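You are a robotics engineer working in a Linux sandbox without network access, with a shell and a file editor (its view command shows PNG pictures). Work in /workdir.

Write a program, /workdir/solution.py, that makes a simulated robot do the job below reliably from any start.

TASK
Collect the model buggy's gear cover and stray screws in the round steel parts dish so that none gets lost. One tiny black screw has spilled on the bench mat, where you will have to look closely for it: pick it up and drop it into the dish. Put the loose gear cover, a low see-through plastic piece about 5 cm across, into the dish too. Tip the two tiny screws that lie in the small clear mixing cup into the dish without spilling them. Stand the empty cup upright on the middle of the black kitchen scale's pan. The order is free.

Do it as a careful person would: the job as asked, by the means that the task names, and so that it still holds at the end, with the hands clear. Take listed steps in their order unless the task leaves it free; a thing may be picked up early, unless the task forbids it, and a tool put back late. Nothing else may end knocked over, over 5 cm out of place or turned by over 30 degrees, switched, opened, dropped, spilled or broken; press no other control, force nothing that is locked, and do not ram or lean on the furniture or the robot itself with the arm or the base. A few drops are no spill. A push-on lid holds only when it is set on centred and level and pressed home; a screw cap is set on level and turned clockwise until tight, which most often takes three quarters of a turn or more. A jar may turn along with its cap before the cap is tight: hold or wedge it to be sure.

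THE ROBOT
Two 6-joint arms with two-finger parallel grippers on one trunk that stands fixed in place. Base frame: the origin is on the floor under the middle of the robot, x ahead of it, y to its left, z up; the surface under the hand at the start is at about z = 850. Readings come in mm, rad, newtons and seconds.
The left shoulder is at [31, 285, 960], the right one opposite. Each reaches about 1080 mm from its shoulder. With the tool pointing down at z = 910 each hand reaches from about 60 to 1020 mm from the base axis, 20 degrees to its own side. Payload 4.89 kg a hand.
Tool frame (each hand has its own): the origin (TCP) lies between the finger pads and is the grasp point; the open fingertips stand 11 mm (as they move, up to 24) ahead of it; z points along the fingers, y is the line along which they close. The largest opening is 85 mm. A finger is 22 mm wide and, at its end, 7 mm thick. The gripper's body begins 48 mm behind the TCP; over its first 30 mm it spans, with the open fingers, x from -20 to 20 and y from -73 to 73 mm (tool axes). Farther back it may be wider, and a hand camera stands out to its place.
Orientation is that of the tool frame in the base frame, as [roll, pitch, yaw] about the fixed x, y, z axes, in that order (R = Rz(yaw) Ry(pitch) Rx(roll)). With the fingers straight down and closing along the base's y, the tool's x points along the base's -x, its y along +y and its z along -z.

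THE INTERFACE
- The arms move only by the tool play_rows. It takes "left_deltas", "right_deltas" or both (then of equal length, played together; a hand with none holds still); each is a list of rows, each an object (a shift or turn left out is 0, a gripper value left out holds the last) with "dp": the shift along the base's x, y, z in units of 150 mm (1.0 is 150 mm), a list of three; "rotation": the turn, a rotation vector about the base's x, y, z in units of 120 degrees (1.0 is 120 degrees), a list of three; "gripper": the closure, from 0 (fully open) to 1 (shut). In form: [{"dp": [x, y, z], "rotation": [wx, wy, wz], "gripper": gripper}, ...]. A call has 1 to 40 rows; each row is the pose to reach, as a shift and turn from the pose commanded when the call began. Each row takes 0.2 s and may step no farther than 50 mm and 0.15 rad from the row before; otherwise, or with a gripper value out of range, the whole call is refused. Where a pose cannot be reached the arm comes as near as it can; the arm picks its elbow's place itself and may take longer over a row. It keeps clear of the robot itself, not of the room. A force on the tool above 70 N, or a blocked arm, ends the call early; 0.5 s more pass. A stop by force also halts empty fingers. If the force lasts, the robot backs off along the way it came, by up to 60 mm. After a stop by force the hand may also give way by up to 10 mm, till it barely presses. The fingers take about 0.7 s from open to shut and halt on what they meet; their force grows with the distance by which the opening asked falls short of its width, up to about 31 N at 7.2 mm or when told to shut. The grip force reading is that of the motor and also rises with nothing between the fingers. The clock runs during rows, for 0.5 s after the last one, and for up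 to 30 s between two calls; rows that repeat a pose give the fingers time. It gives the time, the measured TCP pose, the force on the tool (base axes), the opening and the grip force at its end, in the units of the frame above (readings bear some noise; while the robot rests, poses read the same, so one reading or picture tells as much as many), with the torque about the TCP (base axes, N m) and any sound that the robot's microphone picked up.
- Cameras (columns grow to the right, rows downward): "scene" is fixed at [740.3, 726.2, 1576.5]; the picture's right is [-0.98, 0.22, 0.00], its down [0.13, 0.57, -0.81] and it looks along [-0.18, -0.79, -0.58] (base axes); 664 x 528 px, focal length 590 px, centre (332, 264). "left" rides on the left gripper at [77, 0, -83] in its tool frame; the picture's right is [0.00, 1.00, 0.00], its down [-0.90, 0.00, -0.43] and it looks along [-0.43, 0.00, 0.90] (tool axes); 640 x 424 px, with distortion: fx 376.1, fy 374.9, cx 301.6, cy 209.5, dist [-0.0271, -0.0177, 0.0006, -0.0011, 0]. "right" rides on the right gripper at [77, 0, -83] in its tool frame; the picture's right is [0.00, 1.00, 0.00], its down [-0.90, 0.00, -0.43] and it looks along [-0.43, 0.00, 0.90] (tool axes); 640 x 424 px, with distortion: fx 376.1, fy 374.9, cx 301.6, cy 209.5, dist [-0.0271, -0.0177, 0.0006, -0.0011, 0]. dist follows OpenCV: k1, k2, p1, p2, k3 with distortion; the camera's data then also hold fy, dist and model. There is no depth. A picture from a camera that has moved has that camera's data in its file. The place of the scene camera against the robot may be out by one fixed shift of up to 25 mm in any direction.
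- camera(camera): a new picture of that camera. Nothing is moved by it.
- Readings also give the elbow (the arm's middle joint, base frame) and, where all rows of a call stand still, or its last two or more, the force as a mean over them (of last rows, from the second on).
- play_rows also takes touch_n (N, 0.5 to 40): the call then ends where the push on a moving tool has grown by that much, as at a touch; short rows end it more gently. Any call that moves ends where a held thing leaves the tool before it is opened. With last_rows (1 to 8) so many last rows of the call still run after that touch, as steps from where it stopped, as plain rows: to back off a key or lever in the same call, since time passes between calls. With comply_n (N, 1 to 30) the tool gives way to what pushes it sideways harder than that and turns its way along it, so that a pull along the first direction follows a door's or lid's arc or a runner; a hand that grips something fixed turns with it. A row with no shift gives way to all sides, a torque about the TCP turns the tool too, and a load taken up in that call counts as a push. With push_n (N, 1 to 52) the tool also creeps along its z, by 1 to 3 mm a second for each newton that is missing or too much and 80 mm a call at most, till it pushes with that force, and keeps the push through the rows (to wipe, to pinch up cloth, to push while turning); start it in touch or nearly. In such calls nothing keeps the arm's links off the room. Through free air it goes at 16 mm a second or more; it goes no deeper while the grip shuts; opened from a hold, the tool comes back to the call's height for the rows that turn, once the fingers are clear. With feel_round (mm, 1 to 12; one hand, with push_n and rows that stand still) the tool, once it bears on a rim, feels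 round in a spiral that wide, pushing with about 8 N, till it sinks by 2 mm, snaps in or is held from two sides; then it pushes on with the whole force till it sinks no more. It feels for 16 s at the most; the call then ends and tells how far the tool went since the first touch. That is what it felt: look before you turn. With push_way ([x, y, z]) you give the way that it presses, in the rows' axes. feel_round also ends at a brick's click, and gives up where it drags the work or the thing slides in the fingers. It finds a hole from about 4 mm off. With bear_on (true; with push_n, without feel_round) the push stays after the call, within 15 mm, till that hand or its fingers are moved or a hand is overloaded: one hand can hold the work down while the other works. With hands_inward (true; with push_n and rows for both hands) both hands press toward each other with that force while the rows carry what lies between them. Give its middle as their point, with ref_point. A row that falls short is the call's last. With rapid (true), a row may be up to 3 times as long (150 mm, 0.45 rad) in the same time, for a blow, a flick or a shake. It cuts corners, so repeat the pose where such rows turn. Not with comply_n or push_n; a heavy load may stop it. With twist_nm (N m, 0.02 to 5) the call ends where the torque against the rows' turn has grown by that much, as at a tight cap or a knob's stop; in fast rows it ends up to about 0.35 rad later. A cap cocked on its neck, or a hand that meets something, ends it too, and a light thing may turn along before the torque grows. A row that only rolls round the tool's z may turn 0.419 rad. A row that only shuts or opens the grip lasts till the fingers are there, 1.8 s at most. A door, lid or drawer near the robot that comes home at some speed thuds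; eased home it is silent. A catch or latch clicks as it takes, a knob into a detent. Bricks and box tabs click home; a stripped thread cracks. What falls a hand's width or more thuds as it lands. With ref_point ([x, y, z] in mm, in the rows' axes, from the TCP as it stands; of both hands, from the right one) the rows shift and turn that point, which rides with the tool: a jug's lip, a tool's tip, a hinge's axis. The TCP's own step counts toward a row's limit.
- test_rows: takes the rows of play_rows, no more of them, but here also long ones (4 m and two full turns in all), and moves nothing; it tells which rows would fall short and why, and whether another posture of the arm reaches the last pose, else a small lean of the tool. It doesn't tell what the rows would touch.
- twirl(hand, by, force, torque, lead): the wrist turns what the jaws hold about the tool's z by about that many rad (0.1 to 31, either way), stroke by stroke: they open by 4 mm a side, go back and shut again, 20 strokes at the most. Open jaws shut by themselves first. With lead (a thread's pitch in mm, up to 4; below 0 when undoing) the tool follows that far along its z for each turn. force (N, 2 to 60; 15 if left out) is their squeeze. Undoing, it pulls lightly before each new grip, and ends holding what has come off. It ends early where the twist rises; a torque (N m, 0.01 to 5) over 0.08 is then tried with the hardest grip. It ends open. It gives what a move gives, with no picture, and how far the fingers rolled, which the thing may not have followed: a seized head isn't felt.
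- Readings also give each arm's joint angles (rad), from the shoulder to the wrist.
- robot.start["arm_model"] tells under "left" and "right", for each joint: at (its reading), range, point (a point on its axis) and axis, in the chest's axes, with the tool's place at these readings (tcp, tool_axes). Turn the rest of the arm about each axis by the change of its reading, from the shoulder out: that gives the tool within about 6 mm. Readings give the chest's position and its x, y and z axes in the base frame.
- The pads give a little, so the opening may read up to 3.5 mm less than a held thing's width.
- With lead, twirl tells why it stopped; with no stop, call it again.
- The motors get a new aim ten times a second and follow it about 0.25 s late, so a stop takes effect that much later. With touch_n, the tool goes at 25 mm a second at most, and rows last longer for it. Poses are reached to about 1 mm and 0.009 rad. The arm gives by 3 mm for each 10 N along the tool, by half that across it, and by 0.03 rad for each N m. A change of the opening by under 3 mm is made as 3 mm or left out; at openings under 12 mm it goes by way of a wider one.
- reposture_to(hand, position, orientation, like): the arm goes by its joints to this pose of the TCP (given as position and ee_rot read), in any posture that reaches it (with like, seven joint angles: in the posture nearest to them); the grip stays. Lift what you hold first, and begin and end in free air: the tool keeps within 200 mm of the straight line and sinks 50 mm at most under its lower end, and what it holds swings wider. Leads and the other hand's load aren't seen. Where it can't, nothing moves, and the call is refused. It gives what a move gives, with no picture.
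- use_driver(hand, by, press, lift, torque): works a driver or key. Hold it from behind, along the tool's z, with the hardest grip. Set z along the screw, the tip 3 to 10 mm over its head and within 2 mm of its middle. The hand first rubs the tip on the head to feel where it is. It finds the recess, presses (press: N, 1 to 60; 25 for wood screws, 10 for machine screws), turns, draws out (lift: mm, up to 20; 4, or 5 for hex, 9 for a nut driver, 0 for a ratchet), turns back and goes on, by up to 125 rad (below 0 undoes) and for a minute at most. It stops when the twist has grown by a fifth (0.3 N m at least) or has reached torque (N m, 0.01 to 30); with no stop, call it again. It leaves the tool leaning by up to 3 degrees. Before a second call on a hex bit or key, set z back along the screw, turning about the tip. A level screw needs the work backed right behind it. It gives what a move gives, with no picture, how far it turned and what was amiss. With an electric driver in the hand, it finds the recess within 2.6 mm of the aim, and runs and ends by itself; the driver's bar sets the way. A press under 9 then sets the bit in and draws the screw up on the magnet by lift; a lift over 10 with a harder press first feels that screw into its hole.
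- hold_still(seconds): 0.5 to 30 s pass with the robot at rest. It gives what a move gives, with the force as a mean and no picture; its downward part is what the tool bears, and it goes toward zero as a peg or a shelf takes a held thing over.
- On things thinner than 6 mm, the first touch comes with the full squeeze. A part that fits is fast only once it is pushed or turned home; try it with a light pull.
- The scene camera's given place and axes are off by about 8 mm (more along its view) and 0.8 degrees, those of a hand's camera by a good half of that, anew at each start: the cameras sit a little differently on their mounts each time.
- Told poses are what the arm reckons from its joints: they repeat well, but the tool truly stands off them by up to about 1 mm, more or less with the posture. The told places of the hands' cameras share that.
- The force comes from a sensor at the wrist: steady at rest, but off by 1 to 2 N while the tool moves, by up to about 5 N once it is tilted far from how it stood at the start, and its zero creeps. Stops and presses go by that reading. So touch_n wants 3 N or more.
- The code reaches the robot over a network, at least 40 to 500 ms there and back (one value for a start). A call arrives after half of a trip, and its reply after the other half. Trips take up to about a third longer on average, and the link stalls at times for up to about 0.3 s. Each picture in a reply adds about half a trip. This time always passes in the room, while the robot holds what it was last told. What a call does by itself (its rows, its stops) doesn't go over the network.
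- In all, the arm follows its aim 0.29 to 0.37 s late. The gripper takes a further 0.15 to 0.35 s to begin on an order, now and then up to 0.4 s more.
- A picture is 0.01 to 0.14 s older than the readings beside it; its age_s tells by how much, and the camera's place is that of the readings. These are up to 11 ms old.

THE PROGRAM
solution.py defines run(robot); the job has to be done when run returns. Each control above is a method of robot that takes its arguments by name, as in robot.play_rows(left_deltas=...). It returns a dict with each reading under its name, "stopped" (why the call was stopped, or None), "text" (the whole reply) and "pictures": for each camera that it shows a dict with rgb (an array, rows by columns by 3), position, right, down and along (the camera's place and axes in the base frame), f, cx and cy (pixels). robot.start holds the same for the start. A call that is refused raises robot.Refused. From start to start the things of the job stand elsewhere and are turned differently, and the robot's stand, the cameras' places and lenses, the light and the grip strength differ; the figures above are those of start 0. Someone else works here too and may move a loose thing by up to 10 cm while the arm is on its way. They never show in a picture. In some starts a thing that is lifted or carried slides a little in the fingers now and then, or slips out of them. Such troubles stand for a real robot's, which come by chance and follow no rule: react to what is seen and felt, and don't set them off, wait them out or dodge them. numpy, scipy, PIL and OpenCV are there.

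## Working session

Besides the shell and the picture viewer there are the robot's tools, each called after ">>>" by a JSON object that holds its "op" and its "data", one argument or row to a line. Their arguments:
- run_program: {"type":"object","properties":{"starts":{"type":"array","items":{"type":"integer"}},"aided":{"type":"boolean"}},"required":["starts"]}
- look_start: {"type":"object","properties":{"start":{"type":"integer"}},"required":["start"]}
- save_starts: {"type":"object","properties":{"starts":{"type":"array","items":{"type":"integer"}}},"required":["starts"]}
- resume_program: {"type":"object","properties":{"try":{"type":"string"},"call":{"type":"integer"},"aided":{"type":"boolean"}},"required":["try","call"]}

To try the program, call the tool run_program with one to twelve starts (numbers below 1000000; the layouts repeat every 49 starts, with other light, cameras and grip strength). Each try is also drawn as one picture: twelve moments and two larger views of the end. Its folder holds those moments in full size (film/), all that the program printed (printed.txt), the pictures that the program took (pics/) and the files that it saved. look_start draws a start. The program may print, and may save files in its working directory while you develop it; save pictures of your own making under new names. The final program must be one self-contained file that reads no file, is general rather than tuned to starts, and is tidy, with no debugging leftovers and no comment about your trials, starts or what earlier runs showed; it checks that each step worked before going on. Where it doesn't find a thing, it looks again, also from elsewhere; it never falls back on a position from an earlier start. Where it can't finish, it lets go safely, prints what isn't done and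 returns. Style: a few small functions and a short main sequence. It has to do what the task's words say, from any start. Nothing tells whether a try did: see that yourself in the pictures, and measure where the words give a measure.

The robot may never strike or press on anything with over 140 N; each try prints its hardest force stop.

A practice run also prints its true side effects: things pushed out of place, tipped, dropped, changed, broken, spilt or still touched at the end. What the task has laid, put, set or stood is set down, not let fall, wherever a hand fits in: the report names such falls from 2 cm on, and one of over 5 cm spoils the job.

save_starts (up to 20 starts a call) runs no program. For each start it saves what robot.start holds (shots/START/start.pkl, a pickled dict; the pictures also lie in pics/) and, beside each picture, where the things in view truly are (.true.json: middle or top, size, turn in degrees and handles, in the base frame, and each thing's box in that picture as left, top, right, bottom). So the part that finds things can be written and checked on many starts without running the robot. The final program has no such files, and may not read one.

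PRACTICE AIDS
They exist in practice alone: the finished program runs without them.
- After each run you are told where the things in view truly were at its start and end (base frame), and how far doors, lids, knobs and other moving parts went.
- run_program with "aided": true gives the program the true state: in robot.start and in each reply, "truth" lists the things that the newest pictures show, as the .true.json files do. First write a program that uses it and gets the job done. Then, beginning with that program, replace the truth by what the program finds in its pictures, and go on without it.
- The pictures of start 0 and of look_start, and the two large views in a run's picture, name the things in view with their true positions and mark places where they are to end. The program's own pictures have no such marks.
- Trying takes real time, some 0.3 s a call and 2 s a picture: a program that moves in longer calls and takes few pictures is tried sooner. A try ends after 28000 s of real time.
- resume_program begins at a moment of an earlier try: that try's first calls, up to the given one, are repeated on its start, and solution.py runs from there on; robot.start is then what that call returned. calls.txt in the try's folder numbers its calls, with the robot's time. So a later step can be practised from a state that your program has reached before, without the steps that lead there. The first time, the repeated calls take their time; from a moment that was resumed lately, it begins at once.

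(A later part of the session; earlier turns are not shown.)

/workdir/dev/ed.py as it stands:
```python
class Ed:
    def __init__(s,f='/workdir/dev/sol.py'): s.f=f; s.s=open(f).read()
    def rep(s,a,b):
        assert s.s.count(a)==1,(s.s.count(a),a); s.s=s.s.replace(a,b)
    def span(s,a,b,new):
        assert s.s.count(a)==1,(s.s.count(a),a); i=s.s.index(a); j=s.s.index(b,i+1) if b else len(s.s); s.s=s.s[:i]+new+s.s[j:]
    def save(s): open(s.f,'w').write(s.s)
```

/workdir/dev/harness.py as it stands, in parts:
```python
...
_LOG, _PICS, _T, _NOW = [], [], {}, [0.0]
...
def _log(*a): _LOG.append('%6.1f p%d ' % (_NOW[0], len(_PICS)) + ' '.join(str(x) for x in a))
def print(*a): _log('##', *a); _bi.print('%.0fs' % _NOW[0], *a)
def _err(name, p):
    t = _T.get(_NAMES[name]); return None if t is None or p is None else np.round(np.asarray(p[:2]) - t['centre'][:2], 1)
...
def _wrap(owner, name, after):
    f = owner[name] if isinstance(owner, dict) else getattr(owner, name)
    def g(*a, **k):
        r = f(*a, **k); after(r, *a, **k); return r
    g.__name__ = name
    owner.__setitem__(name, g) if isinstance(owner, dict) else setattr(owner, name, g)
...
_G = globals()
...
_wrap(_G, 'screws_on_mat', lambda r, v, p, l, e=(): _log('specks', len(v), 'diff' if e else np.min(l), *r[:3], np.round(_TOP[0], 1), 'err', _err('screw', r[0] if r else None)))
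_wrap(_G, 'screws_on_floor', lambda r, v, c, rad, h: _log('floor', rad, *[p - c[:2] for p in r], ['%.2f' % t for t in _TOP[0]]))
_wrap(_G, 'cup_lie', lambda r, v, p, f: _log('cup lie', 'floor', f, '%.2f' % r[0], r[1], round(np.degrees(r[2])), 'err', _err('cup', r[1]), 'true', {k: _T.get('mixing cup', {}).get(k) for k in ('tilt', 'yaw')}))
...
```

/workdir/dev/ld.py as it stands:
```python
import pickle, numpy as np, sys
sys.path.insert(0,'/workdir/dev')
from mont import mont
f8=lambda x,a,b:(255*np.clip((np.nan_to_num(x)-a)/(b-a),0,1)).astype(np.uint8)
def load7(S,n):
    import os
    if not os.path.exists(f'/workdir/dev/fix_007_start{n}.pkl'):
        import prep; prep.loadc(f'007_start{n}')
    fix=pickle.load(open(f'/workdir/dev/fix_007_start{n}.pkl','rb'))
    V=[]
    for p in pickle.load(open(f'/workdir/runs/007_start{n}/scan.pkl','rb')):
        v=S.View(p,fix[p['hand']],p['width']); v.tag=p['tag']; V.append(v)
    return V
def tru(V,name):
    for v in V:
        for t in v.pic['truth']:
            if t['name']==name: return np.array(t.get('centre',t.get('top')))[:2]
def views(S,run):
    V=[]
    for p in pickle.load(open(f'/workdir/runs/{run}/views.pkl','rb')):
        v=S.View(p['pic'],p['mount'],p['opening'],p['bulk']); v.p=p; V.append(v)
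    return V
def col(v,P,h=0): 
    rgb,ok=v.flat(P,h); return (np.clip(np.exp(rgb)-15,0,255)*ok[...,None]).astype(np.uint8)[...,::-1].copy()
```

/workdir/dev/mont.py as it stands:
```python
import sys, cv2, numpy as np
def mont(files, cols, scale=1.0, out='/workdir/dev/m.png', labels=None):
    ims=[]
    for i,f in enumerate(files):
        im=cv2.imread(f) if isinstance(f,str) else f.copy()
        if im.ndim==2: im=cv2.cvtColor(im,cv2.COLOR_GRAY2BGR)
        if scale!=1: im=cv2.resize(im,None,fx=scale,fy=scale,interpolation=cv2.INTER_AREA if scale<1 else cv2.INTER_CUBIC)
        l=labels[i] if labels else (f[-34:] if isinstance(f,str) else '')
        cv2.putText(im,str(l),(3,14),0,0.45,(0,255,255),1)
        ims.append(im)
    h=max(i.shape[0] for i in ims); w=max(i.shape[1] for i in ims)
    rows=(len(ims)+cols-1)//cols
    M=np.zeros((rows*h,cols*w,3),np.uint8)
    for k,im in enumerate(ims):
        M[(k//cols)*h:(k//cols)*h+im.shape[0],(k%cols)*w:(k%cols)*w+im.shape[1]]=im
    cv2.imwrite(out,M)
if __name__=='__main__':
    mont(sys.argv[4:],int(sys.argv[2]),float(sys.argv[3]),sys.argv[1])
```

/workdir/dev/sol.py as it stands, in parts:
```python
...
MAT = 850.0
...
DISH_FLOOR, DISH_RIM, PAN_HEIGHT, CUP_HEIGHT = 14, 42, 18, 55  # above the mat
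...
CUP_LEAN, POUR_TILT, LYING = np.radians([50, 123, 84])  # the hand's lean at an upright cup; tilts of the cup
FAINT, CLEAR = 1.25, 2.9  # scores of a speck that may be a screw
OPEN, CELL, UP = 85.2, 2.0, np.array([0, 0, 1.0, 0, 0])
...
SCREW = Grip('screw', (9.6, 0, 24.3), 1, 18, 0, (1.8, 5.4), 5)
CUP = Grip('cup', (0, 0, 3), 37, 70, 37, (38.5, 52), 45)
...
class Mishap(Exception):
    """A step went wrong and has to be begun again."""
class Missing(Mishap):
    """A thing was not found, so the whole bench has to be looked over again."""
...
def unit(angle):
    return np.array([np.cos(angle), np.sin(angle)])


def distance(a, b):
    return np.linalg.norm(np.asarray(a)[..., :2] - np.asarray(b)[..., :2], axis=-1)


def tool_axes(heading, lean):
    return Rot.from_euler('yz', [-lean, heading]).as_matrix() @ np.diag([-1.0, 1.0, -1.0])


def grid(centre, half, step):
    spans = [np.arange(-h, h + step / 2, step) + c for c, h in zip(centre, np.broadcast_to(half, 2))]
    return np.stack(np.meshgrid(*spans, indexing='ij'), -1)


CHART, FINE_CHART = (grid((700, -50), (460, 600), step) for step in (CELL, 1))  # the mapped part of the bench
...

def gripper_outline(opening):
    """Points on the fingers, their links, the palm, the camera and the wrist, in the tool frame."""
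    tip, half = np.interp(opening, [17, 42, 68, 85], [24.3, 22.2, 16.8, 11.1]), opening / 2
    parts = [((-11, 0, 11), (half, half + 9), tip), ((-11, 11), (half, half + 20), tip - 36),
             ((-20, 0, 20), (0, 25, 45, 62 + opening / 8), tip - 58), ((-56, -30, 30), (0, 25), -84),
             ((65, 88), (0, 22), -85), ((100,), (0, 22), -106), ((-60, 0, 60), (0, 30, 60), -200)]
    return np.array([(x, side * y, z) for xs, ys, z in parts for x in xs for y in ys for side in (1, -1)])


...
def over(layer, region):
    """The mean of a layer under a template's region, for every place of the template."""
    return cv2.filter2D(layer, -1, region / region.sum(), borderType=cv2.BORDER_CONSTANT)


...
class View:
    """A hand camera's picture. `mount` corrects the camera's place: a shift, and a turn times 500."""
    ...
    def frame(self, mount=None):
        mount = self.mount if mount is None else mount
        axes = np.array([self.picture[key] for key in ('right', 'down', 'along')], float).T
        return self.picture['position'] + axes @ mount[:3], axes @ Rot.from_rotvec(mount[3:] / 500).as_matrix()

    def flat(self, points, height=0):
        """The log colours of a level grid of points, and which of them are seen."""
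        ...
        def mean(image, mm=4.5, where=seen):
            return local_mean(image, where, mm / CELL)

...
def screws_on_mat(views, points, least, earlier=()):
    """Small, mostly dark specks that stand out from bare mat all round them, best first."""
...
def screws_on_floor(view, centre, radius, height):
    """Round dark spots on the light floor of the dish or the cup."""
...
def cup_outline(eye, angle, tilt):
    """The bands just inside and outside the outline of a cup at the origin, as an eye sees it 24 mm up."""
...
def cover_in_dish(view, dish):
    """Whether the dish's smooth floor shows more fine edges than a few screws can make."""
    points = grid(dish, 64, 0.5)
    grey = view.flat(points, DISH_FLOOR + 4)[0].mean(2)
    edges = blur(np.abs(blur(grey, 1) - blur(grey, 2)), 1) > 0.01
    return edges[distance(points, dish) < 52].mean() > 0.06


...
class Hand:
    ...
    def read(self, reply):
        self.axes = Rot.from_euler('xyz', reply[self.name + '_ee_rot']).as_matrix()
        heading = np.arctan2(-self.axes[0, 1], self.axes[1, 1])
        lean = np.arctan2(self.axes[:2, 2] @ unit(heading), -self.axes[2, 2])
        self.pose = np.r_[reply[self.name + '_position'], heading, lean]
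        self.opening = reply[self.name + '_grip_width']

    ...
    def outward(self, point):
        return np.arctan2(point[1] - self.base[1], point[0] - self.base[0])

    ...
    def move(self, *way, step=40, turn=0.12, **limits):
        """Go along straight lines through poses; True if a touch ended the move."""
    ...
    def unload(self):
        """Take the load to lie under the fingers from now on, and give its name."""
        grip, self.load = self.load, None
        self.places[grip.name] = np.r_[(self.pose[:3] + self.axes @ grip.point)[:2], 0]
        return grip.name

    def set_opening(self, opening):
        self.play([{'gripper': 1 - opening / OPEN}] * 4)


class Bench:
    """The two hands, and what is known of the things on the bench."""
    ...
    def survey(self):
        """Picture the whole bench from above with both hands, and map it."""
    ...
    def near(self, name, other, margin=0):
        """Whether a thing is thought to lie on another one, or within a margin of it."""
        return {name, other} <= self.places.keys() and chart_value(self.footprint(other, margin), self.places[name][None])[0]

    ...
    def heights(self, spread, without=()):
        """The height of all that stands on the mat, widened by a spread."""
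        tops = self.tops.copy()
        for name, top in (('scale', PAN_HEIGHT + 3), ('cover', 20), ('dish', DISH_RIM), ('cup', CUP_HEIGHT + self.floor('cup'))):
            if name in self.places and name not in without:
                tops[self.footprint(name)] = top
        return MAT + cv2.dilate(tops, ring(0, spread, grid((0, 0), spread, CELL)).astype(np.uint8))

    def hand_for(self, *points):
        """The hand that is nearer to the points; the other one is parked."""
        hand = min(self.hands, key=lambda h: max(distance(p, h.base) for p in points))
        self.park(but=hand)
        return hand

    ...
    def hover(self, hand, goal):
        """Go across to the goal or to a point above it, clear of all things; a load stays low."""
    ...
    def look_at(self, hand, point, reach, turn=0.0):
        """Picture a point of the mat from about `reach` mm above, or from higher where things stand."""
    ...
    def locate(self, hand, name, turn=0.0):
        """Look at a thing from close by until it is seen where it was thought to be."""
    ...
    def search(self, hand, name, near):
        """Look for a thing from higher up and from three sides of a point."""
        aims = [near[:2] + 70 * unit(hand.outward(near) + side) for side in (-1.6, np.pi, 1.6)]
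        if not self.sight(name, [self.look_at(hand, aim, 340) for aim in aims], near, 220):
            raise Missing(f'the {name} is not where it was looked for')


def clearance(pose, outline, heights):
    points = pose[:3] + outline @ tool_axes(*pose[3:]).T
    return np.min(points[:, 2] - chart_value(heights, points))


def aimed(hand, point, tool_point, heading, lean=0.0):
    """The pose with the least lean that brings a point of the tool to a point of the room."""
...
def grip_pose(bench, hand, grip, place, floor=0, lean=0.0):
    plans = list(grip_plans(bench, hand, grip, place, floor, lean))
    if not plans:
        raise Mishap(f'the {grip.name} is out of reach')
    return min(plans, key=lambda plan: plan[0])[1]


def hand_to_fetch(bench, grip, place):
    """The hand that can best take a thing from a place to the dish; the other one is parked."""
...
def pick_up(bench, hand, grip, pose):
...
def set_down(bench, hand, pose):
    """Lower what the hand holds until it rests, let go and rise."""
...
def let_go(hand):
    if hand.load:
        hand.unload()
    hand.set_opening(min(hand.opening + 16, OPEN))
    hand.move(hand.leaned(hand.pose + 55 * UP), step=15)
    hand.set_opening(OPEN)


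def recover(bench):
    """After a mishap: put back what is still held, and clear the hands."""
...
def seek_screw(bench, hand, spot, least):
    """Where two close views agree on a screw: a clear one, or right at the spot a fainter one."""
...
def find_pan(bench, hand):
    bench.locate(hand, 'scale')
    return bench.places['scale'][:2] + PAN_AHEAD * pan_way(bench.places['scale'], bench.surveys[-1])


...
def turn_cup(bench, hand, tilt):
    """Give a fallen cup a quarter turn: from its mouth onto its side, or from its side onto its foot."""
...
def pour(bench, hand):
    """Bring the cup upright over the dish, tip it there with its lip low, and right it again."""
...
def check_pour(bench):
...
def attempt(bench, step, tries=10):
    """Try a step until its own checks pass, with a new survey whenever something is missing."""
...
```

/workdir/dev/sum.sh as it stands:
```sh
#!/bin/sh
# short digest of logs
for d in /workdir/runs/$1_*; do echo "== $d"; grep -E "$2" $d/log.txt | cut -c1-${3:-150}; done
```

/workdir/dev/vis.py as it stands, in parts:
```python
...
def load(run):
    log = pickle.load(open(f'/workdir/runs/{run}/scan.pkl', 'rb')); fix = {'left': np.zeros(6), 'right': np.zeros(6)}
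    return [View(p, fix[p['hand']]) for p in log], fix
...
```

```bash
cd /workdir/dev; cat > e4.py <<'E'
from ed import Ed
e=Ed()
e.span("def cup_outline(eye, angle, tilt):","def cover_in_dish(",'''def outline(body, eye, height, bands):
    """The bands inside and outside the outline of a resting body, as an eye sees it on a level plane."""
    shade = eye[:2] + (body[:, :2] - eye[:2]) * (eye[2] - height) / (eye[2] - body[:, 2:] + body[:, 2].min())
    hull = cv2.convexHull(np.round(8 * (shade[:, ::-1] + 56)).astype(np.int32))
    inside = cv2.fillConvexPoly(np.zeros((113, 113), np.uint8), hull, 1, shift=3) > 0
    return inside & ~ndi.binary_erosion(inside, None, bands[0]), ~inside & ndi.binary_dilation(inside, None, bands[1])


def best_lie(views, near, radius, floor, circles, lies, bands):
    """The score, [x, y, angle] and tilt at which a light body, spanned by circles (x, radius, z), best fits the views."""
    hull = np.array([[x + r * np.cos(t), r * np.sin(t), z] for x, r, z in circles for t in np.arange(0, 6.3, 0.2)])
    points, height, fits = grid(near, radius + 55, 1), 0.44 * np.ptp(hull[:, 2]), []
    flats = [view.flat(points, floor + height) for view in views]
    greys = [np.where(seen, rgb.mean(2), np.median(rgb[seen])) for rgb, seen in flats]
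    for angle, tilt in lies:
        body = Rot.from_euler('yz', [tilt, angle]).apply(hull)
        regions = [outline(body, view.frame()[0] - [*near[:2], MAT + floor], height, bands) for view in views]
        score = np.mean([over(grey, inner) - over(grey, outer) for grey, (inner, outer) in zip(greys, regions)], 0)
        score[distance(points, near) > radius] = -1
        fits.append((score.max(), np.r_[points.reshape(-1, 2)[score.argmax()], angle], tilt))
    return max(fits, key=lambda fit: fit[0])


def cup_lie(views, near, floor):
    lies = [(0, 0), (0, np.pi)] + [(angle, LYING) for angle in np.radians(range(0, 360, 10))]
    return best_lie(views, near, 55, floor, [(0, 17, -27.5), (0, 22.5, 27.5)], lies, (3, 3))


def cover_lie(view, near):
    circles = [(-5.5, 19.5, 0), (-5.5, 17.5, 11), (16, 12, 0), (16, 9.5, 11)]
    return best_lie([view], near, 16, 0, circles, [(angle, 0) for angle in np.radians(range(0, 360, 10))], (30, 12))[1]


''')
e.rep("""    bench.locate(hand, 'cover')
    lean =""","""    bench.places['cover'] = cover_lie(bench.locate(hand, 'cover'), bench.places['cover'])
    lean =""")
e.rep("heights, outline = self.heights(16), gripper_outline(hand.opening)","heights, hull = self.heights(16), gripper_hull(hand.opening)")
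e.rep("clearance(pose, outline, heights) + 20","clearance(pose, hull, heights) + 20")
e.rep("""def clearance(pose, outline, heights):
    points = pose[:3] + outline @""","""def clearance(pose, hull, heights):
    points = pose[:3] + hull @""")
e.s=e.s.replace("gripper_outline","gripper_hull")
e.save()
E
python3 e4.py; sed -i 's/gripper_outline/gripper_hull/' harness.py
cat > t32.py <<'E'
import sol as S, numpy as np, pickle, time
D=pickle.load(open('coverviews.pkl','rb')); C=pickle.load(open('cv2.pkl','rb')); R=[]
for (run,i,p,t),(_,_,c,ax,o,P,g,eye) in zip(D,C):
    v=S.View(p['pic'],p['mount'],p['opening'],p['bulk']); t0=time.time(); r=S.cover_lie(v,o)
    u=c-eye[:2]; ob=np.linalg.norm(u)/(eye[2]-850); u/=np.linalg.norm(u); n=np.array([-u[1],u[0]])
    R.append([(r[:2]-c)@u,(r[:2]-c)@n,(np.degrees(r[2]-ax)+180)%360-180,ob])
    if np.hypot(*R[-1][:2])>3.5 or abs(R[-1][2])>15: print(run,i,np.round(R[-1],1))
R=np.array(R); print(R.mean(0).round(1),R.std(0).round(1),time.time()-t0)
E
python3 t32.py
```

```text
010_start49 107 [-4.4  2.5 -6.   0.7]
010_start53 315 [  2.9  -0.9 -18.    0.3]
015_start49 37 [-3.5  2.2  4.   0.8]
015_start53 37 [  2.5  -1.9 -18.    0.3]
015_start57 38 [-3.6  0.6 10.   1. ]
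015_start57 42 [-3.2  1.7  5.   1.1]
015_start57 46 [-3.6  0.6  1.   1.2]
015_start57 49 [-3.6  0.6  3.   1.3]
016_start12 29 [ 3.3  1.3 -3.   0.2]
016_start12 33 [ 6.70e+00 -1.00e-01  1.31e+02  3.00e-01]
016_start12 73 [ 4.5 -0.1 -1.   0.2]
017_start57 39 [ -8.9   1.  -13.    1.1]
[-0.6  0.5  2.3  0.7] [ 2.8  1.  20.3  0.4] 0.25397300720214844
```

```bash
cd /workdir/dev; cp sol.py /tmp/sol_keep.py; for f in "ndi.minimum_filter(blur(grey, 1), 5)" "ndi.minimum_filter(grey, 5)" "ndi.minimum_filter(grey, 3)" "ndi.minimum_filter(blur(grey, 1), 7)"; do python3 - "$f" <<'E'
import sys
s=open('/tmp/sol_keep.py').read()
s=s.replace("    for angle, tilt in lies:\n        body","    greys = ["+sys.argv[1]+" for grey in greys]\n    for angle, tilt in lies:\n        body")
open('sol_t.py','w').write(s)
E
echo $f; sed 's/import sol as S/import sol_t as S/' t32.py > t33.py; python3 t33.py; done
```

```text
ndi.minimum_filter(blur(grey, 1), 5)
010_start49 107 [-3.1  3.2 -6.   0.7]
010_start55 34 [-3.9  1.1  4.   0.3]
015_start49 37 [-3.5  2.2 -6.   0.8]
015_start57 47 [-3.6  0.6  0.   1.3]
015_start57 49 [-4.4  2.5 -7.   1.3]
016_start12 29 [3.9 2.2 7.  0.2]
016_start12 41 [  1.9   1.2 164.    0.3]
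016_start12 73 [ 3.2  1.7 -1.   0.2]
017_start57 39 [-5.4  0.2 -3.   1.1]
[-0.7  0.6  3.4  0.7] [ 2.2  1.3 24.9  0.4] 0.3027472496032715
ndi.minimum_filter(grey, 5)
010_start49 107 [-3.1  3.2 -6.   0.7]
010_start55 34 [-3.9  1.1  4.   0.3]
015_start49 37 [-3.5  2.2 -6.   0.8]
015_start57 49 [-3.4  2.9 -7.   1.3]
016_start12 29 [3.3 1.3 7.  0.2]
017_start57 39 [-5.4  0.2 -3.   1.1]
[-0.6  0.4 -0.6  0.7] [2.1 1.3 5.4 0.4] 0.2268354892730713
ndi.minimum_filter(grey, 3)
010_start49 107 [-3.1  3.2 -6.   0.7]
015_start49 37 [-3.2  3.2 -6.   0.8]
015_start57 45 [-4.1 -0.8 -2.   1.2]
015_start57 46 [-3.6  0.6  1.   1.2]
015_start57 49 [-3.   1.9 -7.   1.3]
017_start57 39 [-5.4  0.2 -3.   1.1]
[-0.7  0.5  0.3  0.7] [2.  1.  4.9 0.4] 0.22896695137023926
ndi.minimum_filter(blur(grey, 1), 7)
010_start49 107 [-2.2  2.9 -6.   0.7]
010_start50 125 [-2.6  3.2 -3.   0.8]
010_start55 34 [-3.6  2.   4.   0.3]
015_start57 42 [-2.3  2.8  5.   1.1]
015_start57 47 [-3.6  0.6  0.   1.3]
015_start57 48 [-3.   1.9 -2.   1.3]
015_start57 49 [-4.4  2.5 -7.   1.3]
016_start12 29 [3.9 2.2 7.  0.2]
016_start12 41 [  1.9   1.2 164.    0.3]
016_start12 57 [-0.3  4.1 -7.   0.2]
016_start12 73 [ 3.2  1.7 -1.   0.2]
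017_start57 39 [-5.  -0.8 -3.   1.1]
[-0.5  0.6  3.4  0.7] [ 2.1  1.5 24.9  0.4] 0.21595263481140137
```

```bash
cd /workdir/dev; cat > e5.py <<'E'
from ed import Ed
e=Ed()
e.rep("def best_lie(views, near, radius, floor, circles, lies, bands):","def best_lie(views, near, radius, floor, circles, lies, bands, darken=1):")
e.rep("greys = [np.where(seen, rgb.mean(2), np.median(rgb[seen])) for rgb, seen in flats]","greys = [np.where(seen, ndi.minimum_filter(rgb.mean(2), darken), np.median(rgb[seen])) for rgb, seen in flats]")
e.rep("circles = [(-5.5, 19.5, 0), (-5.5, 17.5, 11), (16, 12, 0), (16, 9.5, 11)]","circles = [(-5.5, 19.5, 0), (-5.5, 17.5, 9), (16, 12, 0), (16, 9.5, 9)]")
e.rep("(30, 12))[1]","(30, 12), 3)[1]")
e.span("def view_cup(bench, hand):","def turn_cup(",'''def cup_spots(bench, hand):
    """Where to look for the cup: where it was left, on the mat round there, and all over the scale."""
    if 'cup' in bench.places:
        left = bench.places['cup']
        yield left
        with suppress(Missing):
            bench.search(hand, 'cup', left)
            yield bench.places['cup']
    scale = bench.places['scale']
    for along, across in product((-60, 0, 60), (-35, 35)):
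        yield np.r_[scale[:2] + along * unit(scale[2]) + across * unit(scale[2] + np.pi / 2), 0]


def view_cup(bench, hand):
    """Look at the cup from two sides, note its place, and give its tilt and the views."""
    for near in cup_spots(bench, hand):
        for _ in range(3):
            bench.places['cup'] = near
            floor, views = bench.floor('cup'), [bench.look_at(hand, near, 220, turn) for turn in (-0.4, 0.4)]
            score, place, tilt = cup_lie(views, near, floor)
            if score < (0.42 if floor else 0.2):
                break
            if distance(place, near) < 20:
                bench.places['cup'] = place
                return tilt, views
            near = place
    del bench.places['cup']
    raise Missing('the cup is not where it was left')


''')
e.span("def empty_cup(bench):","def check_pour(",'''def cup_is_done(bench, hand, pan):
    """Whether the cup stands empty on the middle of the pan; a fallen cup is turned up first."""
    tilt, views = view_cup(bench, hand)
    if tilt:
        turn_cup(bench, hand, tilt)
        raise Mishap('the cup had fallen over')
    if bench.floor('cup') and all(screws_on_floor(view, bench.places['cup'][:2], 16, PAN_HEIGHT + 3) for view in views):
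        bench.poured = False
    return bench.poured and distance(bench.places['cup'], pan) < 12


def empty_cup(bench):
    hand = bench.hand_for(bench.places['dish'])
    pan = find_pan(bench, hand)
    if not bench.grabs['cup']:
        bench.locate(hand, 'cup')
    elif cup_is_done(bench, hand, pan):
        return
    pick_up(bench, hand, CUP, grip_pose(bench, hand, CUP, bench.places['cup'], bench.floor('cup'), CUP_LEAN))
    if not bench.poured:
        pour(bench, hand)
    set_down(bench, hand, grip_pose(bench, hand, CUP, pan, PAN_HEIGHT, CUP_LEAN))
    if not cup_is_done(bench, hand, find_pan(bench, hand)):
        raise Mishap('the cup does not stand empty on the middle of the pan')


''')
e.rep("from itertools import combinations, zip_longest","from itertools import combinations, product, zip_longest")
e.rep("""    for step in (collect_screw, empty_cup, check_pour, collect_cover):
        attempt(bench, step)
""","""    for step in (collect_screw, empty_cup, check_pour, collect_cover):
        attempt(bench, step)
    attempt(bench, empty_cup)  # only looks, unless the cup has been moved meanwhile
""")
e.save()
E
python3 e5.py; python3 t32.py; cat >> harness.py <<'E'
_wrap(_G, 'cover_lie', lambda r, v, p: _log('cover lie', r, 'err', _err('cover', r), 'angle err', 'clear gear cover' in _T and round((np.degrees(r[2]) - _T['clear gear cover']['yaw'] - 47 + 180) % 360 - 180)))
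E
cat > t34.py <<'E'
import sol as S, numpy as np, re
from ld import *
np.set_printoptions(precision=1,suppress=True,linewidth=200)
# the display as a rival in close views
V=views(S,'017_start51'); vs=V[34:36]
for near in ([430,205],[430,275],[490,205],[490,275],[550,240],[430,269]):
    print(near,S.cup_lie(vs,np.array(near,float),18))
for run,pan in (('017_start57',(608,190)),('017_start66',(558,240)),('017_start52',(608,240)),('015_start49',(508,190)),('015_start53',(558,190))):
    V=views(S,run); i=int(re.search(r'p(\d+) cup lie',open(f'/workdir/runs/{run}/log.txt').read()).group(1)); vs=V[i-2:i]
    print(run,[ (round(float(f[0]),2),(f[1][:2]-pan).round().tolist(),round(f[2],1)) for f in [S.cup_lie(vs,np.array(pan,float)+d,18) for d in ([0,0],[-18,35],[42,-35],[-78,35],[-98,0])]])
E
python3 t34.py
```

```text
010_start49 107 [-3.1  3.2 -6.   0.7]
015_start49 37 [-2.2  2.8 -6.   0.8]
015_start57 42 [   0.3    6.1 -165.     1.1]
015_start57 49 [  2.9   3.4 -27.    1.3]
016_start12 29 [ 3.3  1.3 -3.   0.2]
016_start12 33 [  2.7  -1.4 151.    0.3]
016_start12 73 [ 3.6  0.4 -1.   0.2]
017_start57 37 [   6.2    3.6 -150.     1.1]
017_start57 39 [-4.4  0.5 -3.   1.1]
[ 0.6  0.7 -4.4  0.7] [ 2.   1.5 40.5  0.4] 0.20094895362854004
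[430, 205] (np.float32(0.256351), array([424. , 236. ,   1.4]), np.float64(1.4660765716752369))
[430, 275] (np.float32(0.53225493), array([431., 268.,   0.]), 0)
[490, 205] (np.float32(0.12534666), array([436. , 196. ,   2.3]), np.float64(1.4660765716752369))
[490, 275] (np.float32(0.200737), array([493., 329.,   3.]), np.float64(1.4660765716752369))
[550, 240] (np.float32(0.14001298), array([587. , 244. ,   1.4]), np.float64(1.4660765716752369))
[430, 269] (np.float32(0.5231528), array([431., 269.,   0.]), 0)
017_start57 [(0.49, [4.0, 4.0], 0), (0.37, [7.0, -3.0], 0), (0.24, [10.0, 9.0], np.float64(1.5)), (0.2, [-83.0, -15.0], np.float64(1.5)), (0.21, [-83.0, -15.0], np.float64(1.5))]
017_start66 [(0.67, [1.0, -3.0], 0), (0.45, [5.0, -11.0], 0), (0.28, [6.0, 5.0], np.float64(1.5)), (0.22, [-83.0, -16.0], np.float64(1.5)), (0.23, [-82.0, -17.0], np.float64(1.5))]
017_start52 [(0.56, [-2.0, 0.0], 0), (0.36, [2.0, -7.0], 0), (0.23, [6.0, 6.0], np.float64(1.5)), (0.23, [-85.0, -17.0], np.float64(1.5)), (0.23, [-85.0, -7.0], np.float64(1.5))]
015_start49 [(0.58, [-3.0, 3.0], 0), (0.41, [1.0, -4.0], 0), (0.23, [10.0, 9.0], np.float64(1.5)), (0.22, [-106.0, 4.0], np.float64(1.5)), (0.26, [-85.0, -14.0], np.float64(1.5))]
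015_start53 [(0.58, [1.0, 2.0], 0), (0.4, [5.0, -5.0], 0), (0.26, [8.0, 7.0], np.float64(1.5)), (0.23, [-84.0, -15.0], np.float64(1.5)), (0.24, [-84.0, -5.0], np.float64(1.5))]
```

```bash
cd /workdir/dev; cat > e6.py <<'E'
from ed import Ed
e=Ed()
e.rep("circles = [(-5.5, 19.5, 0), (-5.5, 17.5, 9), (16, 12, 0), (16, 9.5, 9)]","circles = [(-5.5, 19.5, 0), (-5.5, 17.5, 11), (16, 12, 0), (16, 9.5, 11)]")
e.rep("point + 12 * np.sin(pose[4]) * np.r_[unit(pose[3]), 1]","point + np.sin(pose[4]) * np.r_[15 * unit(pose[3]), 11.5]")
e.rep("""    return best_lie(views, near, 55, floor, [(0, 17, -27.5), (0, 22.5, 27.5)], lies, (3, 3))
""","""    for radius in (55, 14):
        score, near, tilt = best_lie(views, near, radius, floor, [(0, 17, -27.5), (0, 22.5, 27.5)], lies, (3, 3))
    return score, near, tilt
""")
e.span("""    for near in cup_spots(bench, hand):""","    del bench.places['cup']","""    for near in cup_spots(bench, hand):
        bench.places['cup'] = near
        floor, views = bench.floor('cup'), [bench.look_at(hand, near, 220, turn) for turn in (-0.4, 0.4)]
        score, bench.places['cup'], tilt = cup_lie(views, near, floor)
        if score > (0.36 if floor else 0.2):
            return tilt, views
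""")
e.rep("""            bench.search(hand, 'cup', left)
""","""            bench.places['cup'] = left
            bench.search(hand, 'cup', left)
""")
e.save()
E
python3 e6.py; python3 t34.py; sed -n '/^def cup_spots/,/^def turn_cup/p' sol.py
```

```text
[430, 205] (np.float32(0.24759841), array([424. , 234. ,   1.4]), np.float64(1.4660765716752369))
[430, 275] (np.float32(0.5159378), array([431., 269.,   0.]), 0)
[490, 205] (np.float32(0.09861922), array([426. , 205. ,   5.1]), np.float64(1.4660765716752369))
[490, 275] (np.float32(0.16960669), array([495., 334.,   3.]), np.float64(1.4660765716752369))
[550, 240] (np.float32(0.12954235), array([577. , 246. ,   1.4]), np.float64(1.4660765716752369))
[430, 269] (np.float32(0.52945375), array([430., 269.,   0.]), 0)
017_start57 [(0.57, [3.0, 3.0], 0), (0.49, [2.0, 4.0], 0), (0.57, [2.0, 3.0], 0), (0.22, [-83.0, -13.0], np.float64(1.5)), (0.22, [-83.0, -13.0], np.float64(1.5))]
017_start66 [(0.64, [1.0, -3.0], 0), (0.57, [0.0, -1.0], 0), (0.62, [0.0, -4.0], 0), (0.25, [-83.0, -14.0], np.float64(1.5)), (0.25, [-83.0, -14.0], np.float64(1.5))]
017_start52 [(0.56, [-2.0, 0.0], 0), (0.47, [-3.0, 1.0], 0), (0.53, [-3.0, -1.0], 0), (0.24, [-85.0, -16.0], np.float64(1.5)), (0.24, [-85.0, -17.0], np.float64(1.5))]
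015_start49 [(0.59, [-2.0, 2.0], 0), (0.52, [-3.0, 4.0], 0), (0.4, [-2.0, 2.0], 0), (0.23, [-107.0, 1.0], np.float64(1.5)), (0.26, [-85.0, -13.0], np.float64(1.5))]
015_start53 [(0.6, [1.0, 1.0], 0), (0.52, [0.0, 3.0], 0), (0.59, [0.0, 1.0], 0), (0.26, [-84.0, -13.0], np.float64(1.5)), (0.25, [-84.0, -14.0], np.float64(1.5))]
def cup_spots(bench, hand):
    """Where to look for the cup: where it was left, on the mat round there, and all over the scale."""
    if 'cup' in bench.places:
        left = bench.places['cup']
        yield left
        with suppress(Missing):
            bench.places['cup'] = left
            bench.search(hand, 'cup', left)
            yield bench.places['cup']
    scale = bench.places['scale']
    for along, across in product((-60, 0, 60), (-35, 35)):
        yield np.r_[scale[:2] + along * unit(scale[2]) + across * unit(scale[2] + np.pi / 2), 0]


def view_cup(bench, hand):
    """Look at the cup from two sides, note its place, and give its tilt and the views."""
    for near in cup_spots(bench, hand):
        bench.places['cup'] = near
        floor, views = bench.floor('cup'), [bench.look_at(hand, near, 220, turn) for turn in (-0.4, 0.4)]
        score, bench.places['cup'], tilt = cup_lie(views, near, floor)
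        if score > (0.36 if floor else 0.2):
            return tilt, views
    del bench.places['cup']
    raise Missing('the cup is not where it was left')


def turn_cup(bench, hand, tilt):
```

```bash
cd /workdir/dev; cat > e7.py <<'E'
from ed import Ed
e=Ed()
e.rep("""        floor, views = bench.floor('cup'), [bench.look_at(hand, near, 220, turn) for turn in (-0.4, 0.4)]
        score, bench.places['cup'], tilt = cup_lie(views, near, floor)
        if score > (0.36 if floor else 0.2):""","""        views = [bench.look_at(hand, near, 220, turn) for turn in (-0.4, 0.4)]
        score, bench.places['cup'], tilt = cup_lie(views, near, bench.floor('cup'))
        if score > (0.36 if bench.floor('cup') else 0.2):""")
e.save()
E
python3 e7.py
cat > x_cup.py <<'E'

def _exp(robot):
    rng = np.random.default_rng(int(robot.start['left_position'][0] * 10))
    bench = Bench(robot); bench.survey()
    home = bench.places['cup'].copy(); real_pour = _G['pour']; n = [0]
    def lazy(b, h):
        n[0] += 1
        if n[0] == 1: b.poured = True
        else: real_pour(b, h)
    _G['pour'] = lazy
    attempt(bench, empty_cup); print('first done')
    hand = bench.hand_for(bench.places['dish'])
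    for k in range(6):
        try:
            pan = bench.places['cup'].copy()
            pick_up(bench, hand, CUP, grip_pose(bench, hand, CUP, bench.places['cup'], bench.floor('cup'), CUP_LEAN))
            spot, floor = (pan, 18) if k % 3 == 2 else (home, 0)
            lean = CUP_LEAN - np.radians([70, 120, 60, 40, 100, 110][k])
            pose = np.r_[spot[:2], MAT + floor + rng.uniform(70, 90), hand.outward(spot) + hand.side * rng.uniform(0.6, 1.5), lean]
            above = np.r_[pose[:2], pose[2] + 60, pose[3], CUP_LEAN]
            bench.hover(hand, above); hand.move(above); hand.move(np.r_[above[:4], lean]); hand.move(pose)
            hand.unload(); hand.set_opening(OPEN); hand.move(hand.pose + 60 * UP); hand.move(np.r_[hand.pose[:4], 0])
            print('dropped', k, pose[:3])
        except Mishap as m:
            print('setup', m); recover(bench)
        attempt(bench, empty_cup)
        t = _T['mixing cup']; print('after', k, t['centre'], t['tilt'])
        if t['tilt'] or 'cup' not in bench.places: break
_run = _exp
E
cd /workdir; cat dev/sol.py dev/harness.py dev/x_cup.py > solution.py
```

```text
(no output)
```

>>> {"op": "run_program", "data": {
  "starts": [7,16],
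  "aided": true
}}

```text
start 7: the program ran to its end; ended at 1043 s after 480 calls; force stops 0; side effects: none; picture: runs/018_start7/film.png
truly, at the start (base frame, mm): steel parts dish middle [525.0, -194.0, 871.0], turned -41.0 degrees; clear gear cover middle [956.0, -9.0, 858.0], turned -30.0 degrees; mixing cup middle [569.0, 6.0, 878.0], turned -29.0 degrees; kitchen scale pan top [558.0, 190.0, 868.0], turned -90.0 degrees; kitchen scale tare button middle [454.0, 135.0, 869.0], slid to -0.0 (shut 0.0, open 2.0)
truly, at the end (base frame, mm): steel parts dish middle [525.0, -194.0, 871.0], turned -41.0 degrees; clear gear cover middle [956.0, -9.0, 858.0], turned -30.0 degrees; mixing cup middle [561.0, 187.0, 896.0], turned -149.0 degrees; kitchen scale pan top [558.0, 190.0, 868.0], turned -90.0 degrees; kitchen scale middle [540.0, 190.0, 859.0], turned -90.0 degrees; kitchen scale tare button middle [454.0, 135.0, 869.0], slid to -0.0 (shut 0.0, open 2.0); front suspension arm middle [736.0, 214.0, 875.0], turned to -0.1 degrees (shut -2.0, open 11.0); steering knuckle middle [738.0, 242.0, 877.0], turned to -0.0 degrees (shut -25.0, open 25.0); ribbed front wheel middle [738.0, 248.0, 877.0], turned -3.0 degrees; tie rod middle [752.0, 219.0, 877.0], slid to -0.0 (shut -7.0, open 7.0); front suspension arm middle [738.0, 137.0, 875.0], turned to -0.1 degrees (shut -2.0, open 11.0); steering knuckle middle [740.0, 110.0, 877.0], turned to -0.0 degrees (shut -25.0, open 25.0); steering bellcrank middle [764.0, 186.0, 872.0], turned to -0.0 degrees (shut -25.0, open 25.0); tie rod middle [755.0, 132.0, 877.0], slid to -0.0 (shut -7.0, open 7.0); ribbed front wheel middle [740.0, 100.0, 877.0], turned 0.0 degrees; servo horn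 middle [789.0, 165.0, 873.0], turned to -0.0 degrees (shut -30.0, open 30.0)
truly, parts that move: kitchen scale tare button slides from 0 (shut) to 2 (open) mm: -0 at the start, -0 to -0 on the way, -0 at the end; steering knuckle turns from -25 (shut) to 25 (open) degrees: -0 at the start, -0 to -0 on the way, -0 at the end; servo tester switch slides from 0 (shut) to 8 (open) mm: 0 at the start, 0 to 0 on the way, 0 at the end; servo tester knob turns from -70 (shut) to 70 (open) degrees: -0 at the start, -0 to -0 on the way, -0 at the end; front suspension arm turns from -2 (shut) to 11 (open) degrees: -0.1 at the start, -0.1 to -0.1 on the way, -0.1 at the end; tie rod slides from -7 (shut) to 7 (open) mm: -0 at the start, -0 to -0 on the way, -0 at the end; steering bellcrank turns from -25 (shut) to 25 (open) degrees: -0 at the start, -0 to -0 on the way, -0 at the end; steering rack slides from -7 (shut) to 7 (open) mm: -0 at the start, -0 to -0 on the way, -0 at the end
163s empty_cup: the cup does not stand empty on the middle of the pan
266s first done
298s dropped 0 [572.    6.  934.5]
354s empty_cup: the cup had fallen over
429s after 0 [558.0, 187.0, 896.0] 0
467s setup the arm cannot reach its place
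524s empty_cup: the cup had fallen over
597s after 1 [557.0, 187.0, 896.0] 0
628s dropped 2 [558.2 186.9 950.4]
701s after 2 [558.0, 188.0, 896.0] 0
731s dropped 3 [572.    6.  927.5]
808s after 3 [557.0, 189.0, 896.0] 0
843s dropped 4 [572.    6.  931.3]
902s empty_cup: the cup had fallen over
976s after 4 [559.0, 188.0, 896.0] 0
1005s setup the arm cannot reach its place
1042s after 5 [561.0, 187.0, 896.0] 0
end 1042s 96 pics

start 16: the program ran to its end; ended at 942 s after 497 calls; force stops 0; side effects: none; picture: runs/018_start16/film.png
truly, at the start (base frame, mm): steel parts dish middle [459.0, -340.0, 871.0], turned 158.0 degrees; clear gear cover middle [904.0, -115.0, 858.0], turned -171.0 degrees; mixing cup middle [398.0, 38.0, 878.0], turned -18.0 degrees; kitchen scale pan top [508.0, 240.0, 868.0], turned -90.0 degrees; kitchen scale tare button middle [404.0, 185.0, 869.0], slid to -0.0 (shut 0.0, open 2.0); kitchen scale middle [490.0, 240.0, 859.0], turned -90.0 degrees; battery pack middle [665.0, -330.0, 858.0], turned -10.0 degrees; battery pack middle [660.0, -260.0, 858.0], turned -102.0 degrees; ribbed front wheel middle [690.0, 150.0, 877.0], turned 0.0 degrees; front suspension arm middle [688.0, 187.0, 875.0], turned to -0.1 degrees (shut -2.0, open 11.0)
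truly, at the end (base frame, mm): steel parts dish middle [459.0, -340.0, 871.0], turned 158.0 degrees; clear gear cover middle [904.0, -115.0, 858.0], turned -171.0 degrees; mixing cup middle [507.0, 240.0, 896.0], turned -71.0 degrees; kitchen scale pan top [508.0, 240.0, 868.0], turned -90.0 degrees; kitchen scale middle [490.0, 240.0, 859.0], turned -90.0 degrees; kitchen scale tare button middle [404.0, 185.0, 869.0], slid to -0.0 (shut 0.0, open 2.0); front suspension arm middle [686.0, 264.0, 875.0], turned to -0.1 degrees (shut -2.0, open 11.0); steering knuckle middle [688.0, 292.0, 877.0], turned to -0.0 degrees (shut -25.0, open 25.0); ribbed front wheel middle [688.0, 298.0, 877.0], turned -3.0 degrees; tie rod middle [702.0, 269.0, 877.0], slid to -0.0 (shut -7.0, open 7.0); front suspension arm middle [688.0, 187.0, 875.0], turned to -0.1 degrees (shut -2.0, open 11.0); steering rack middle [702.0, 226.0, 870.0], slid to -0.0 (shut -7.0, open 7.0); steering knuckle middle [690.0, 160.0, 877.0], turned to -0.0 degrees (shut -25.0, open 25.0); steering bellcrank middle [714.0, 236.0, 872.0], turned to -0.0 degrees (shut -25.0, open 25.0); tie rod middle [705.0, 182.0, 877.0], slid to -0.0 (shut -7.0, open 7.0); ribbed front wheel middle [690.0, 150.0, 877.0], turned 0.0 degrees
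truly, parts that move: kitchen scale tare button slides from 0 (shut) to 2 (open) mm: -0 at the start, -0 to -0 on the way, -0 at the end; front suspension arm turns from -2 (shut) to 11 (open) degrees: -0.1 at the start, -0.1 to -0.1 on the way, -0.1 at the end; front suspension arm turns from -2 (shut) to 11 (open) degrees: -0.1 at the start, -0.1 to -0.1 on the way, -0.1 at the end; tie rod slides from -7 (shut) to 7 (open) mm: -0 at the start, -0 to -0 on the way, -0 at the end; servo tester switch slides from 0 (shut) to 8 (open) mm: 0 at the start, 0 to 0 on the way, 0 at the end; steering bellcrank turns from -25 (shut) to 25 (open) degrees: -0 at the start, -0 to -0 on the way, -0 at the end; front suspension arm turns from -2 (shut) to 11 (open) degrees: -0.1 at the start, -0.1 to -0.1 on the way, -0.1 at the end; servo tester knob turns from -70 (shut) to 70 (open) degrees: -0 at the start, -0 to -0 on the way, -0 at the end
136s first done
164s dropped 0 [396.   40.  922.5]
213s empty_cup: the cup had fallen over
277s after 0 [506.0, 239.0, 896.0] 0
309s dropped 1 [396.   40.  939.8]
360s empty_cup: the cup had fallen over
426s after 1 [507.0, 240.0, 896.0] 0
453s dropped 2 [506.2 241.  945.8]
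500s empty_cup: the cup had fallen over
561s after 2 [507.0, 240.0, 896.0] 0
588s dropped 3 [396.   40.  925.5]
653s after 3 [508.0, 239.0, 896.0] 0
682s dropped 4 [396.   40.  933.2]
732s empty_cup: the cup had fallen over
797s after 4 [507.0, 238.0, 896.0] 0
828s dropped 5 [506.7 239.  939.5]
879s empty_cup: the cup had fallen over
942s after 5 [507.0, 240.0, 896.0] 0
end 942s 99 pics
```

```bash
cd /workdir; dev/sum.sh 018 "cup lie|floor 16|grip 35|STOP|dropped|first" 125 | sed -e "s/'//g" -e 's/  */ /g'
```

```text
== /workdir/runs/018_start16
 136.4 p31 cup lie floor 18 0.65 [507.9 241.1 0. ] 0 err [-0.1 1.1] true {tilt: 0, yaw: -16.0}
 136.4 p31 floor 16 [0.09, 0.08, 0.00]
 136.4 p31 ## first done
 164.1 p31 ## dropped 0 [396. 40. 922.5]
 182.7 p35 cup lie floor 0 0.42 [406.9 50.8 0.3] 84 err [0.9 1.8] true {tilt: 86, yaw: -67.0}
 194.8 p35 grip 35 44.0
 231.9 p39 cup lie floor 0 0.34 [408.1 50.8 0. ] 0 err [1.1 1.8] true {tilt: 0, yaw: -33.0}
 277.3 p43 cup lie floor 18 0.67 [506.1 240.3 0. ] 0 err [0.1 1.3] true {tilt: 0, yaw: -30.0}
 277.3 p43 floor 16 [ 7.5 13.5] [0.16, 0.00, 0.00]
 277.3 p43 floor 16 [0.11, 0.00, 0.00]
 308.8 p43 ## dropped 1 [396. 40. 939.8]
 327.3 p47 cup lie floor 0 0.54 [375.5 25.8 5.9] 84 err [0.5 1.8] true {tilt: 86, yaw: -103.0}
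 341.3 p47 grip 35 43.5
 380.0 p51 cup lie floor 0 0.41 [375.7 25. 0. ] 0 err [-0.3 1. ] true {tilt: 0, yaw: 19.0}
 426.4 p55 cup lie floor 18 0.65 [506.2 241. 0. ] 0 err [-0.8 1. ] true {tilt: 0, yaw: 21.0}
 426.4 p55 floor 16 [0.00, 0.00, 0.00]
 453.2 p55 ## dropped 2 [506.2 241. 945.8]
 470.9 p59 cup lie floor 18 0.47 [504.6 282. 0.7] 84 err [-0.4 -0. ] true {tilt: 86, yaw: -47.0}
 482.8 p59 grip 35 42.9
 517.5 p63 cup lie floor 18 0.72 [494.5 266.6 0. ] 0 err [-0.5 1.6] true {tilt: 0, yaw: -30.0}
 517.5 p63 floor 16 [0.00, 0.00, 0.00]
 560.9 p67 cup lie floor 18 0.66 [507.3 241.2 0. ] 0 err [0.3 1.2] true {tilt: 0, yaw: -30.0}
 560.9 p67 floor 16 [0.00, 0.00, 0.00]
 587.5 p67 ## dropped 3 [396. 40. 925.5]
 606.1 p71 cup lie floor 0 0.36 [384. 44.8 0. ] 0 err [0. 0.8] true {tilt: 0, yaw: -84.0}
 652.7 p75 cup lie floor 18 0.61 [507.6 239.8 0. ] 0 err [-0.4 0.8] true {tilt: 0, yaw: -84.0}
 652.7 p75 floor 16 [0.00, 0.00, 0.00]
 682.2 p75 ## dropped 4 [396. 40. 933.2]
 700.6 p79 cup lie floor 0 0.41 [390.6 38.9 0.2] 84 err [-0.4 1.9] true {tilt: 86, yaw: -79.0}
 713.4 p79 grip 35 42.9
 751.2 p83 cup lie floor 0 0.34 [390.7 38.1 0. ] 0 err [0.7 1.1] true {tilt: 0, yaw: -71.0}
 796.6 p87 cup lie floor 18 0.63 [506.7 239. 0. ] 0 err [-0.3 1. ] true {tilt: 0, yaw: -71.0}
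 796.6 p87 floor 16 [0.00, 0.00, 0.00]
 827.9 p87 ## dropped 5 [506.7 239. 939.5]
 846.5 p91 cup lie floor 18 0.86 [479.1 253. 5.9] 84 err [-0.9 1. ] true {tilt: 86, yaw: -115.0}
 860.0 p91 grip 35 42.9
 897.2 p95 cup lie floor 18 0.63 [478.1 254. 0. ] 0 err [-0.9 1. ] true {tilt: 0, yaw: -68.0}
 897.2 p95 floor 16 [0.00, 0.00, 0.00]
 941.8 p99 cup lie floor 18 0.63 [506.7 240.7 0. ] 0 err [-0.3 0.7] true {tilt: 0, yaw: -71.0}
 941.8 p99 floor 16 [0.00, 0.00, 0.00]
== /workdir/runs/018_start7
 162.6 p31 cup lie floor 18 0.59 [558.6 188. 0. ] 0 err [ 1.6 -0. ] true {tilt: 0, yaw: -7.0}
 162.6 p31 floor 16 [-3.5 -0.5] [ 9.5 -3. ] [0.16, 0.12, 0.00]
 162.6 p31 floor 16 [-4.5 0.5] [ 9. -2.] [0.14, 0.12, 0.00]
 184.7 p35 cup lie floor 18 0.59 [558.6 188. 0. ] 0 err [ 1.6 -0. ] true {tilt: 0, yaw: -7.0}
 184.7 p35 floor 16 [-3.5 -1. ] [0.11, 0.10, 0.00]
 184.7 p35 floor 16 [-4.5 0.5] [ 9. -2.] [0.14, 0.13, 0.00]
 265.7 p40 cup lie floor 18 0.58 [558.3 186.1 0. ] 0 err [ 0.3 -0.9] true {tilt: 0, yaw: -7.0}
 265.7 p40 floor 16 [0.00, 0.00, 0.00]
 265.7 p40 ## first done
 297.8 p40 ## dropped 0 [572. 6. 934.5]
 319.7 p44 cup lie floor 0 0.46 [588.8 14.8 6.1] 84 err [ 1.8 -0.2] true {tilt: 86, yaw: -95.0}
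 333.9 p44 grip 35 44.1
 376.7 p48 cup lie floor 0 0.40 [589.8 11.7 0. ] 0 err [ 0.8 -0.3] true {tilt: 0, yaw: -43.0}
 429.2 p52 cup lie floor 18 0.59 [559.2 186.6 0. ] 0 err [ 1.2 -0.4] true {tilt: 0, yaw: -31.0}
 429.2 p52 floor 16 [0.00, 0.00, -0.00]
 489.8 p56 cup lie floor 0 0.56 [552.7 8.8 6.1] 84 err [ 1.7 -1.2] true {tilt: 86, yaw: -99.0}
 504.1 p56 grip 35 43.0
 545.9 p60 cup lie floor 0 0.43 [553.2 7.3 0. ] 0 err [ 1.2 -0.7] true {tilt: 0, yaw: -35.0}
 597.2 p64 cup lie floor 18 0.59 [558.2 186.9 0. ] 0 err [ 1.2 -0.1] true {tilt: 0, yaw: -25.0}
 597.2 p64 floor 16 [0.00, 0.00, 0.00]
 628.3 p64 ## dropped 2 [558.2 186.9 950.4]
 649.1 p68 cup lie floor 18 0.68 [541.6 188.7 0. ] 0 err [ 1.6 -0.3] true {tilt: 0, yaw: -87.0}
 649.1 p68 floor 16 [0.00, 0.00, 0.00]
 700.8 p72 cup lie floor 18 0.59 [558.9 187.5 0. ] 0 err [ 0.9 -0.5] true {tilt: 0, yaw: -89.0}
 700.8 p72 floor 16 [0.00, 0.00, -0.00]
 731.4 p72 ## dropped 3 [572. 6. 927.5]
 753.6 p76 cup lie floor 0 0.39 [562.4 10.7 0. ] 0 err [ 2.4 -1.3] true {tilt: 0, yaw: -169.0}
 807.7 p80 cup lie floor 18 0.58 [557.4 188. 0. ] 0 err [ 0.4 -1. ] true {tilt: 0, yaw: -158.0}
 807.7 p80 floor 16 [0.00, 0.00, 0.00]
 842.8 p80 ## dropped 4 [572. 6. 931.3]
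 865.4 p84 cup lie floor 0 0.42 [565.9 9.6 5.6] 84 err [ 0.9 -1.4] true {tilt: 86, yaw: 57.0}
 880.5 p84 grip 35 44.1
 924.2 p88 cup lie floor 0 0.43 [564.2 8.3 0. ] 0 err [ 1.2 -0.7] true {tilt: 0, yaw: -156.0}
 976.3 p92 cup lie floor 18 0.59 [560.3 188. 0. ] 0 err [ 1.3 -0. ] true {tilt: 0, yaw: -147.0}
 976.3 p92 floor 16 [0.00, 0.00, 0.00]
1042.5 p96 cup lie floor 18 0.58 [561.8 186.6 0. ] 0 err [ 0.8 -0.4] true {tilt: 0, yaw: -149.0}
1042.5 p96 floor 16 [0.00, 0.00, 0.00]
```

```bash
cd /workdir/dev; cat > e8.py <<'E'
from ed import Ed
e=Ed()
e.rep("0.36 if bench.floor('cup') else 0.2)","0.36 if bench.floor('cup') else 0.26)")
e.rep("def screws_on_floor(view, centre, radius, height):","def screws_on_floor(view, centre, radius, height, least):")
e.rep("points, 0.11, 11)","points, least, 11)")
e.rep("64, DISH_FLOOR + 2)","64, DISH_FLOOR + 2, 0.11)")
e.rep("screws_on_floor(view, bench.places['cup'][:2], 16, PAN_HEIGHT + 3)","screws_on_floor(view, bench.places['cup'], 16, PAN_HEIGHT + 3, 0.05)")
e.save()
E
python3 e8.py; sed -i 's/lambda r, v, c, rad, h: _log/lambda r, v, c, rad, h, l: _log/' harness.py
cat > x_far.py <<'E'

def _exp(robot):
    rng = np.random.default_rng(3)
    bench = Bench(robot); bench.survey()
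    home = spot = screws_on_mat(bench.surveys[-1], FINE_CHART, 0.7)[0]
    hand = hand_to_fetch(bench, SCREW, np.r_[spot, 0]); base = SCREW
    for n in range(45):
        screw = seek_screw(bench, hand, spot, FAINT)
        t = dict(_T['motor screw'])
        if screw is None: print('not seen', t['centre'], t['tilt']); screw = np.array(t['centre'][:2])
        x = [9.6, 10.6, 11.6][n % 3]
        _G['SCREW'] = g = base._replace(point=(x, 0, 24.3), widths=(0.8, 6.5))
        pose = grip_pose(bench, hand, g, np.r_[screw, hand.outward(screw) + rng.uniform(-.7, .7)])
        tx = ((np.r_[t['centre'][:2], MAT + 1] - pose[:3]) @ tool_axes(*pose[3:]))[0]
        tag = 'x %.1f true %.1f lean %d yaw %4d tilt %3d' % (x, tx, np.degrees(pose[4]), (t['yaw'] - np.degrees(pose[3]) + 180) % 360 - 180, t['tilt'])
        spot = screw
        try:
            pick_up(bench, hand, g, pose); w = hand.opening
            hand.move(hand.pose + 60 * UP); hand.move(hand.pose + [-60, 0, 0, .5, 0]); 
            print(tag, 'ok', w, hand.opening)
            p = aimed(hand, np.r_[home, MAT + 7], g.point, hand.outward(home) + rng.uniform(-.5, .5))
            hand.move(p + 20 * UP); hand.move(p); spot = home; let_go(hand)
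        except Mishap as m:
            print(tag, 'FAIL', hand.opening, str(m)[-45:]); 
            if hand.load is None and 'screw' in bench.places: spot = bench.places.pop('screw')[:2]
            recover(bench)
_run = _exp
E
cd /workdir; cat dev/sol.py dev/harness.py dev/x_far.py > solution.py
```

```text
(no output)
```

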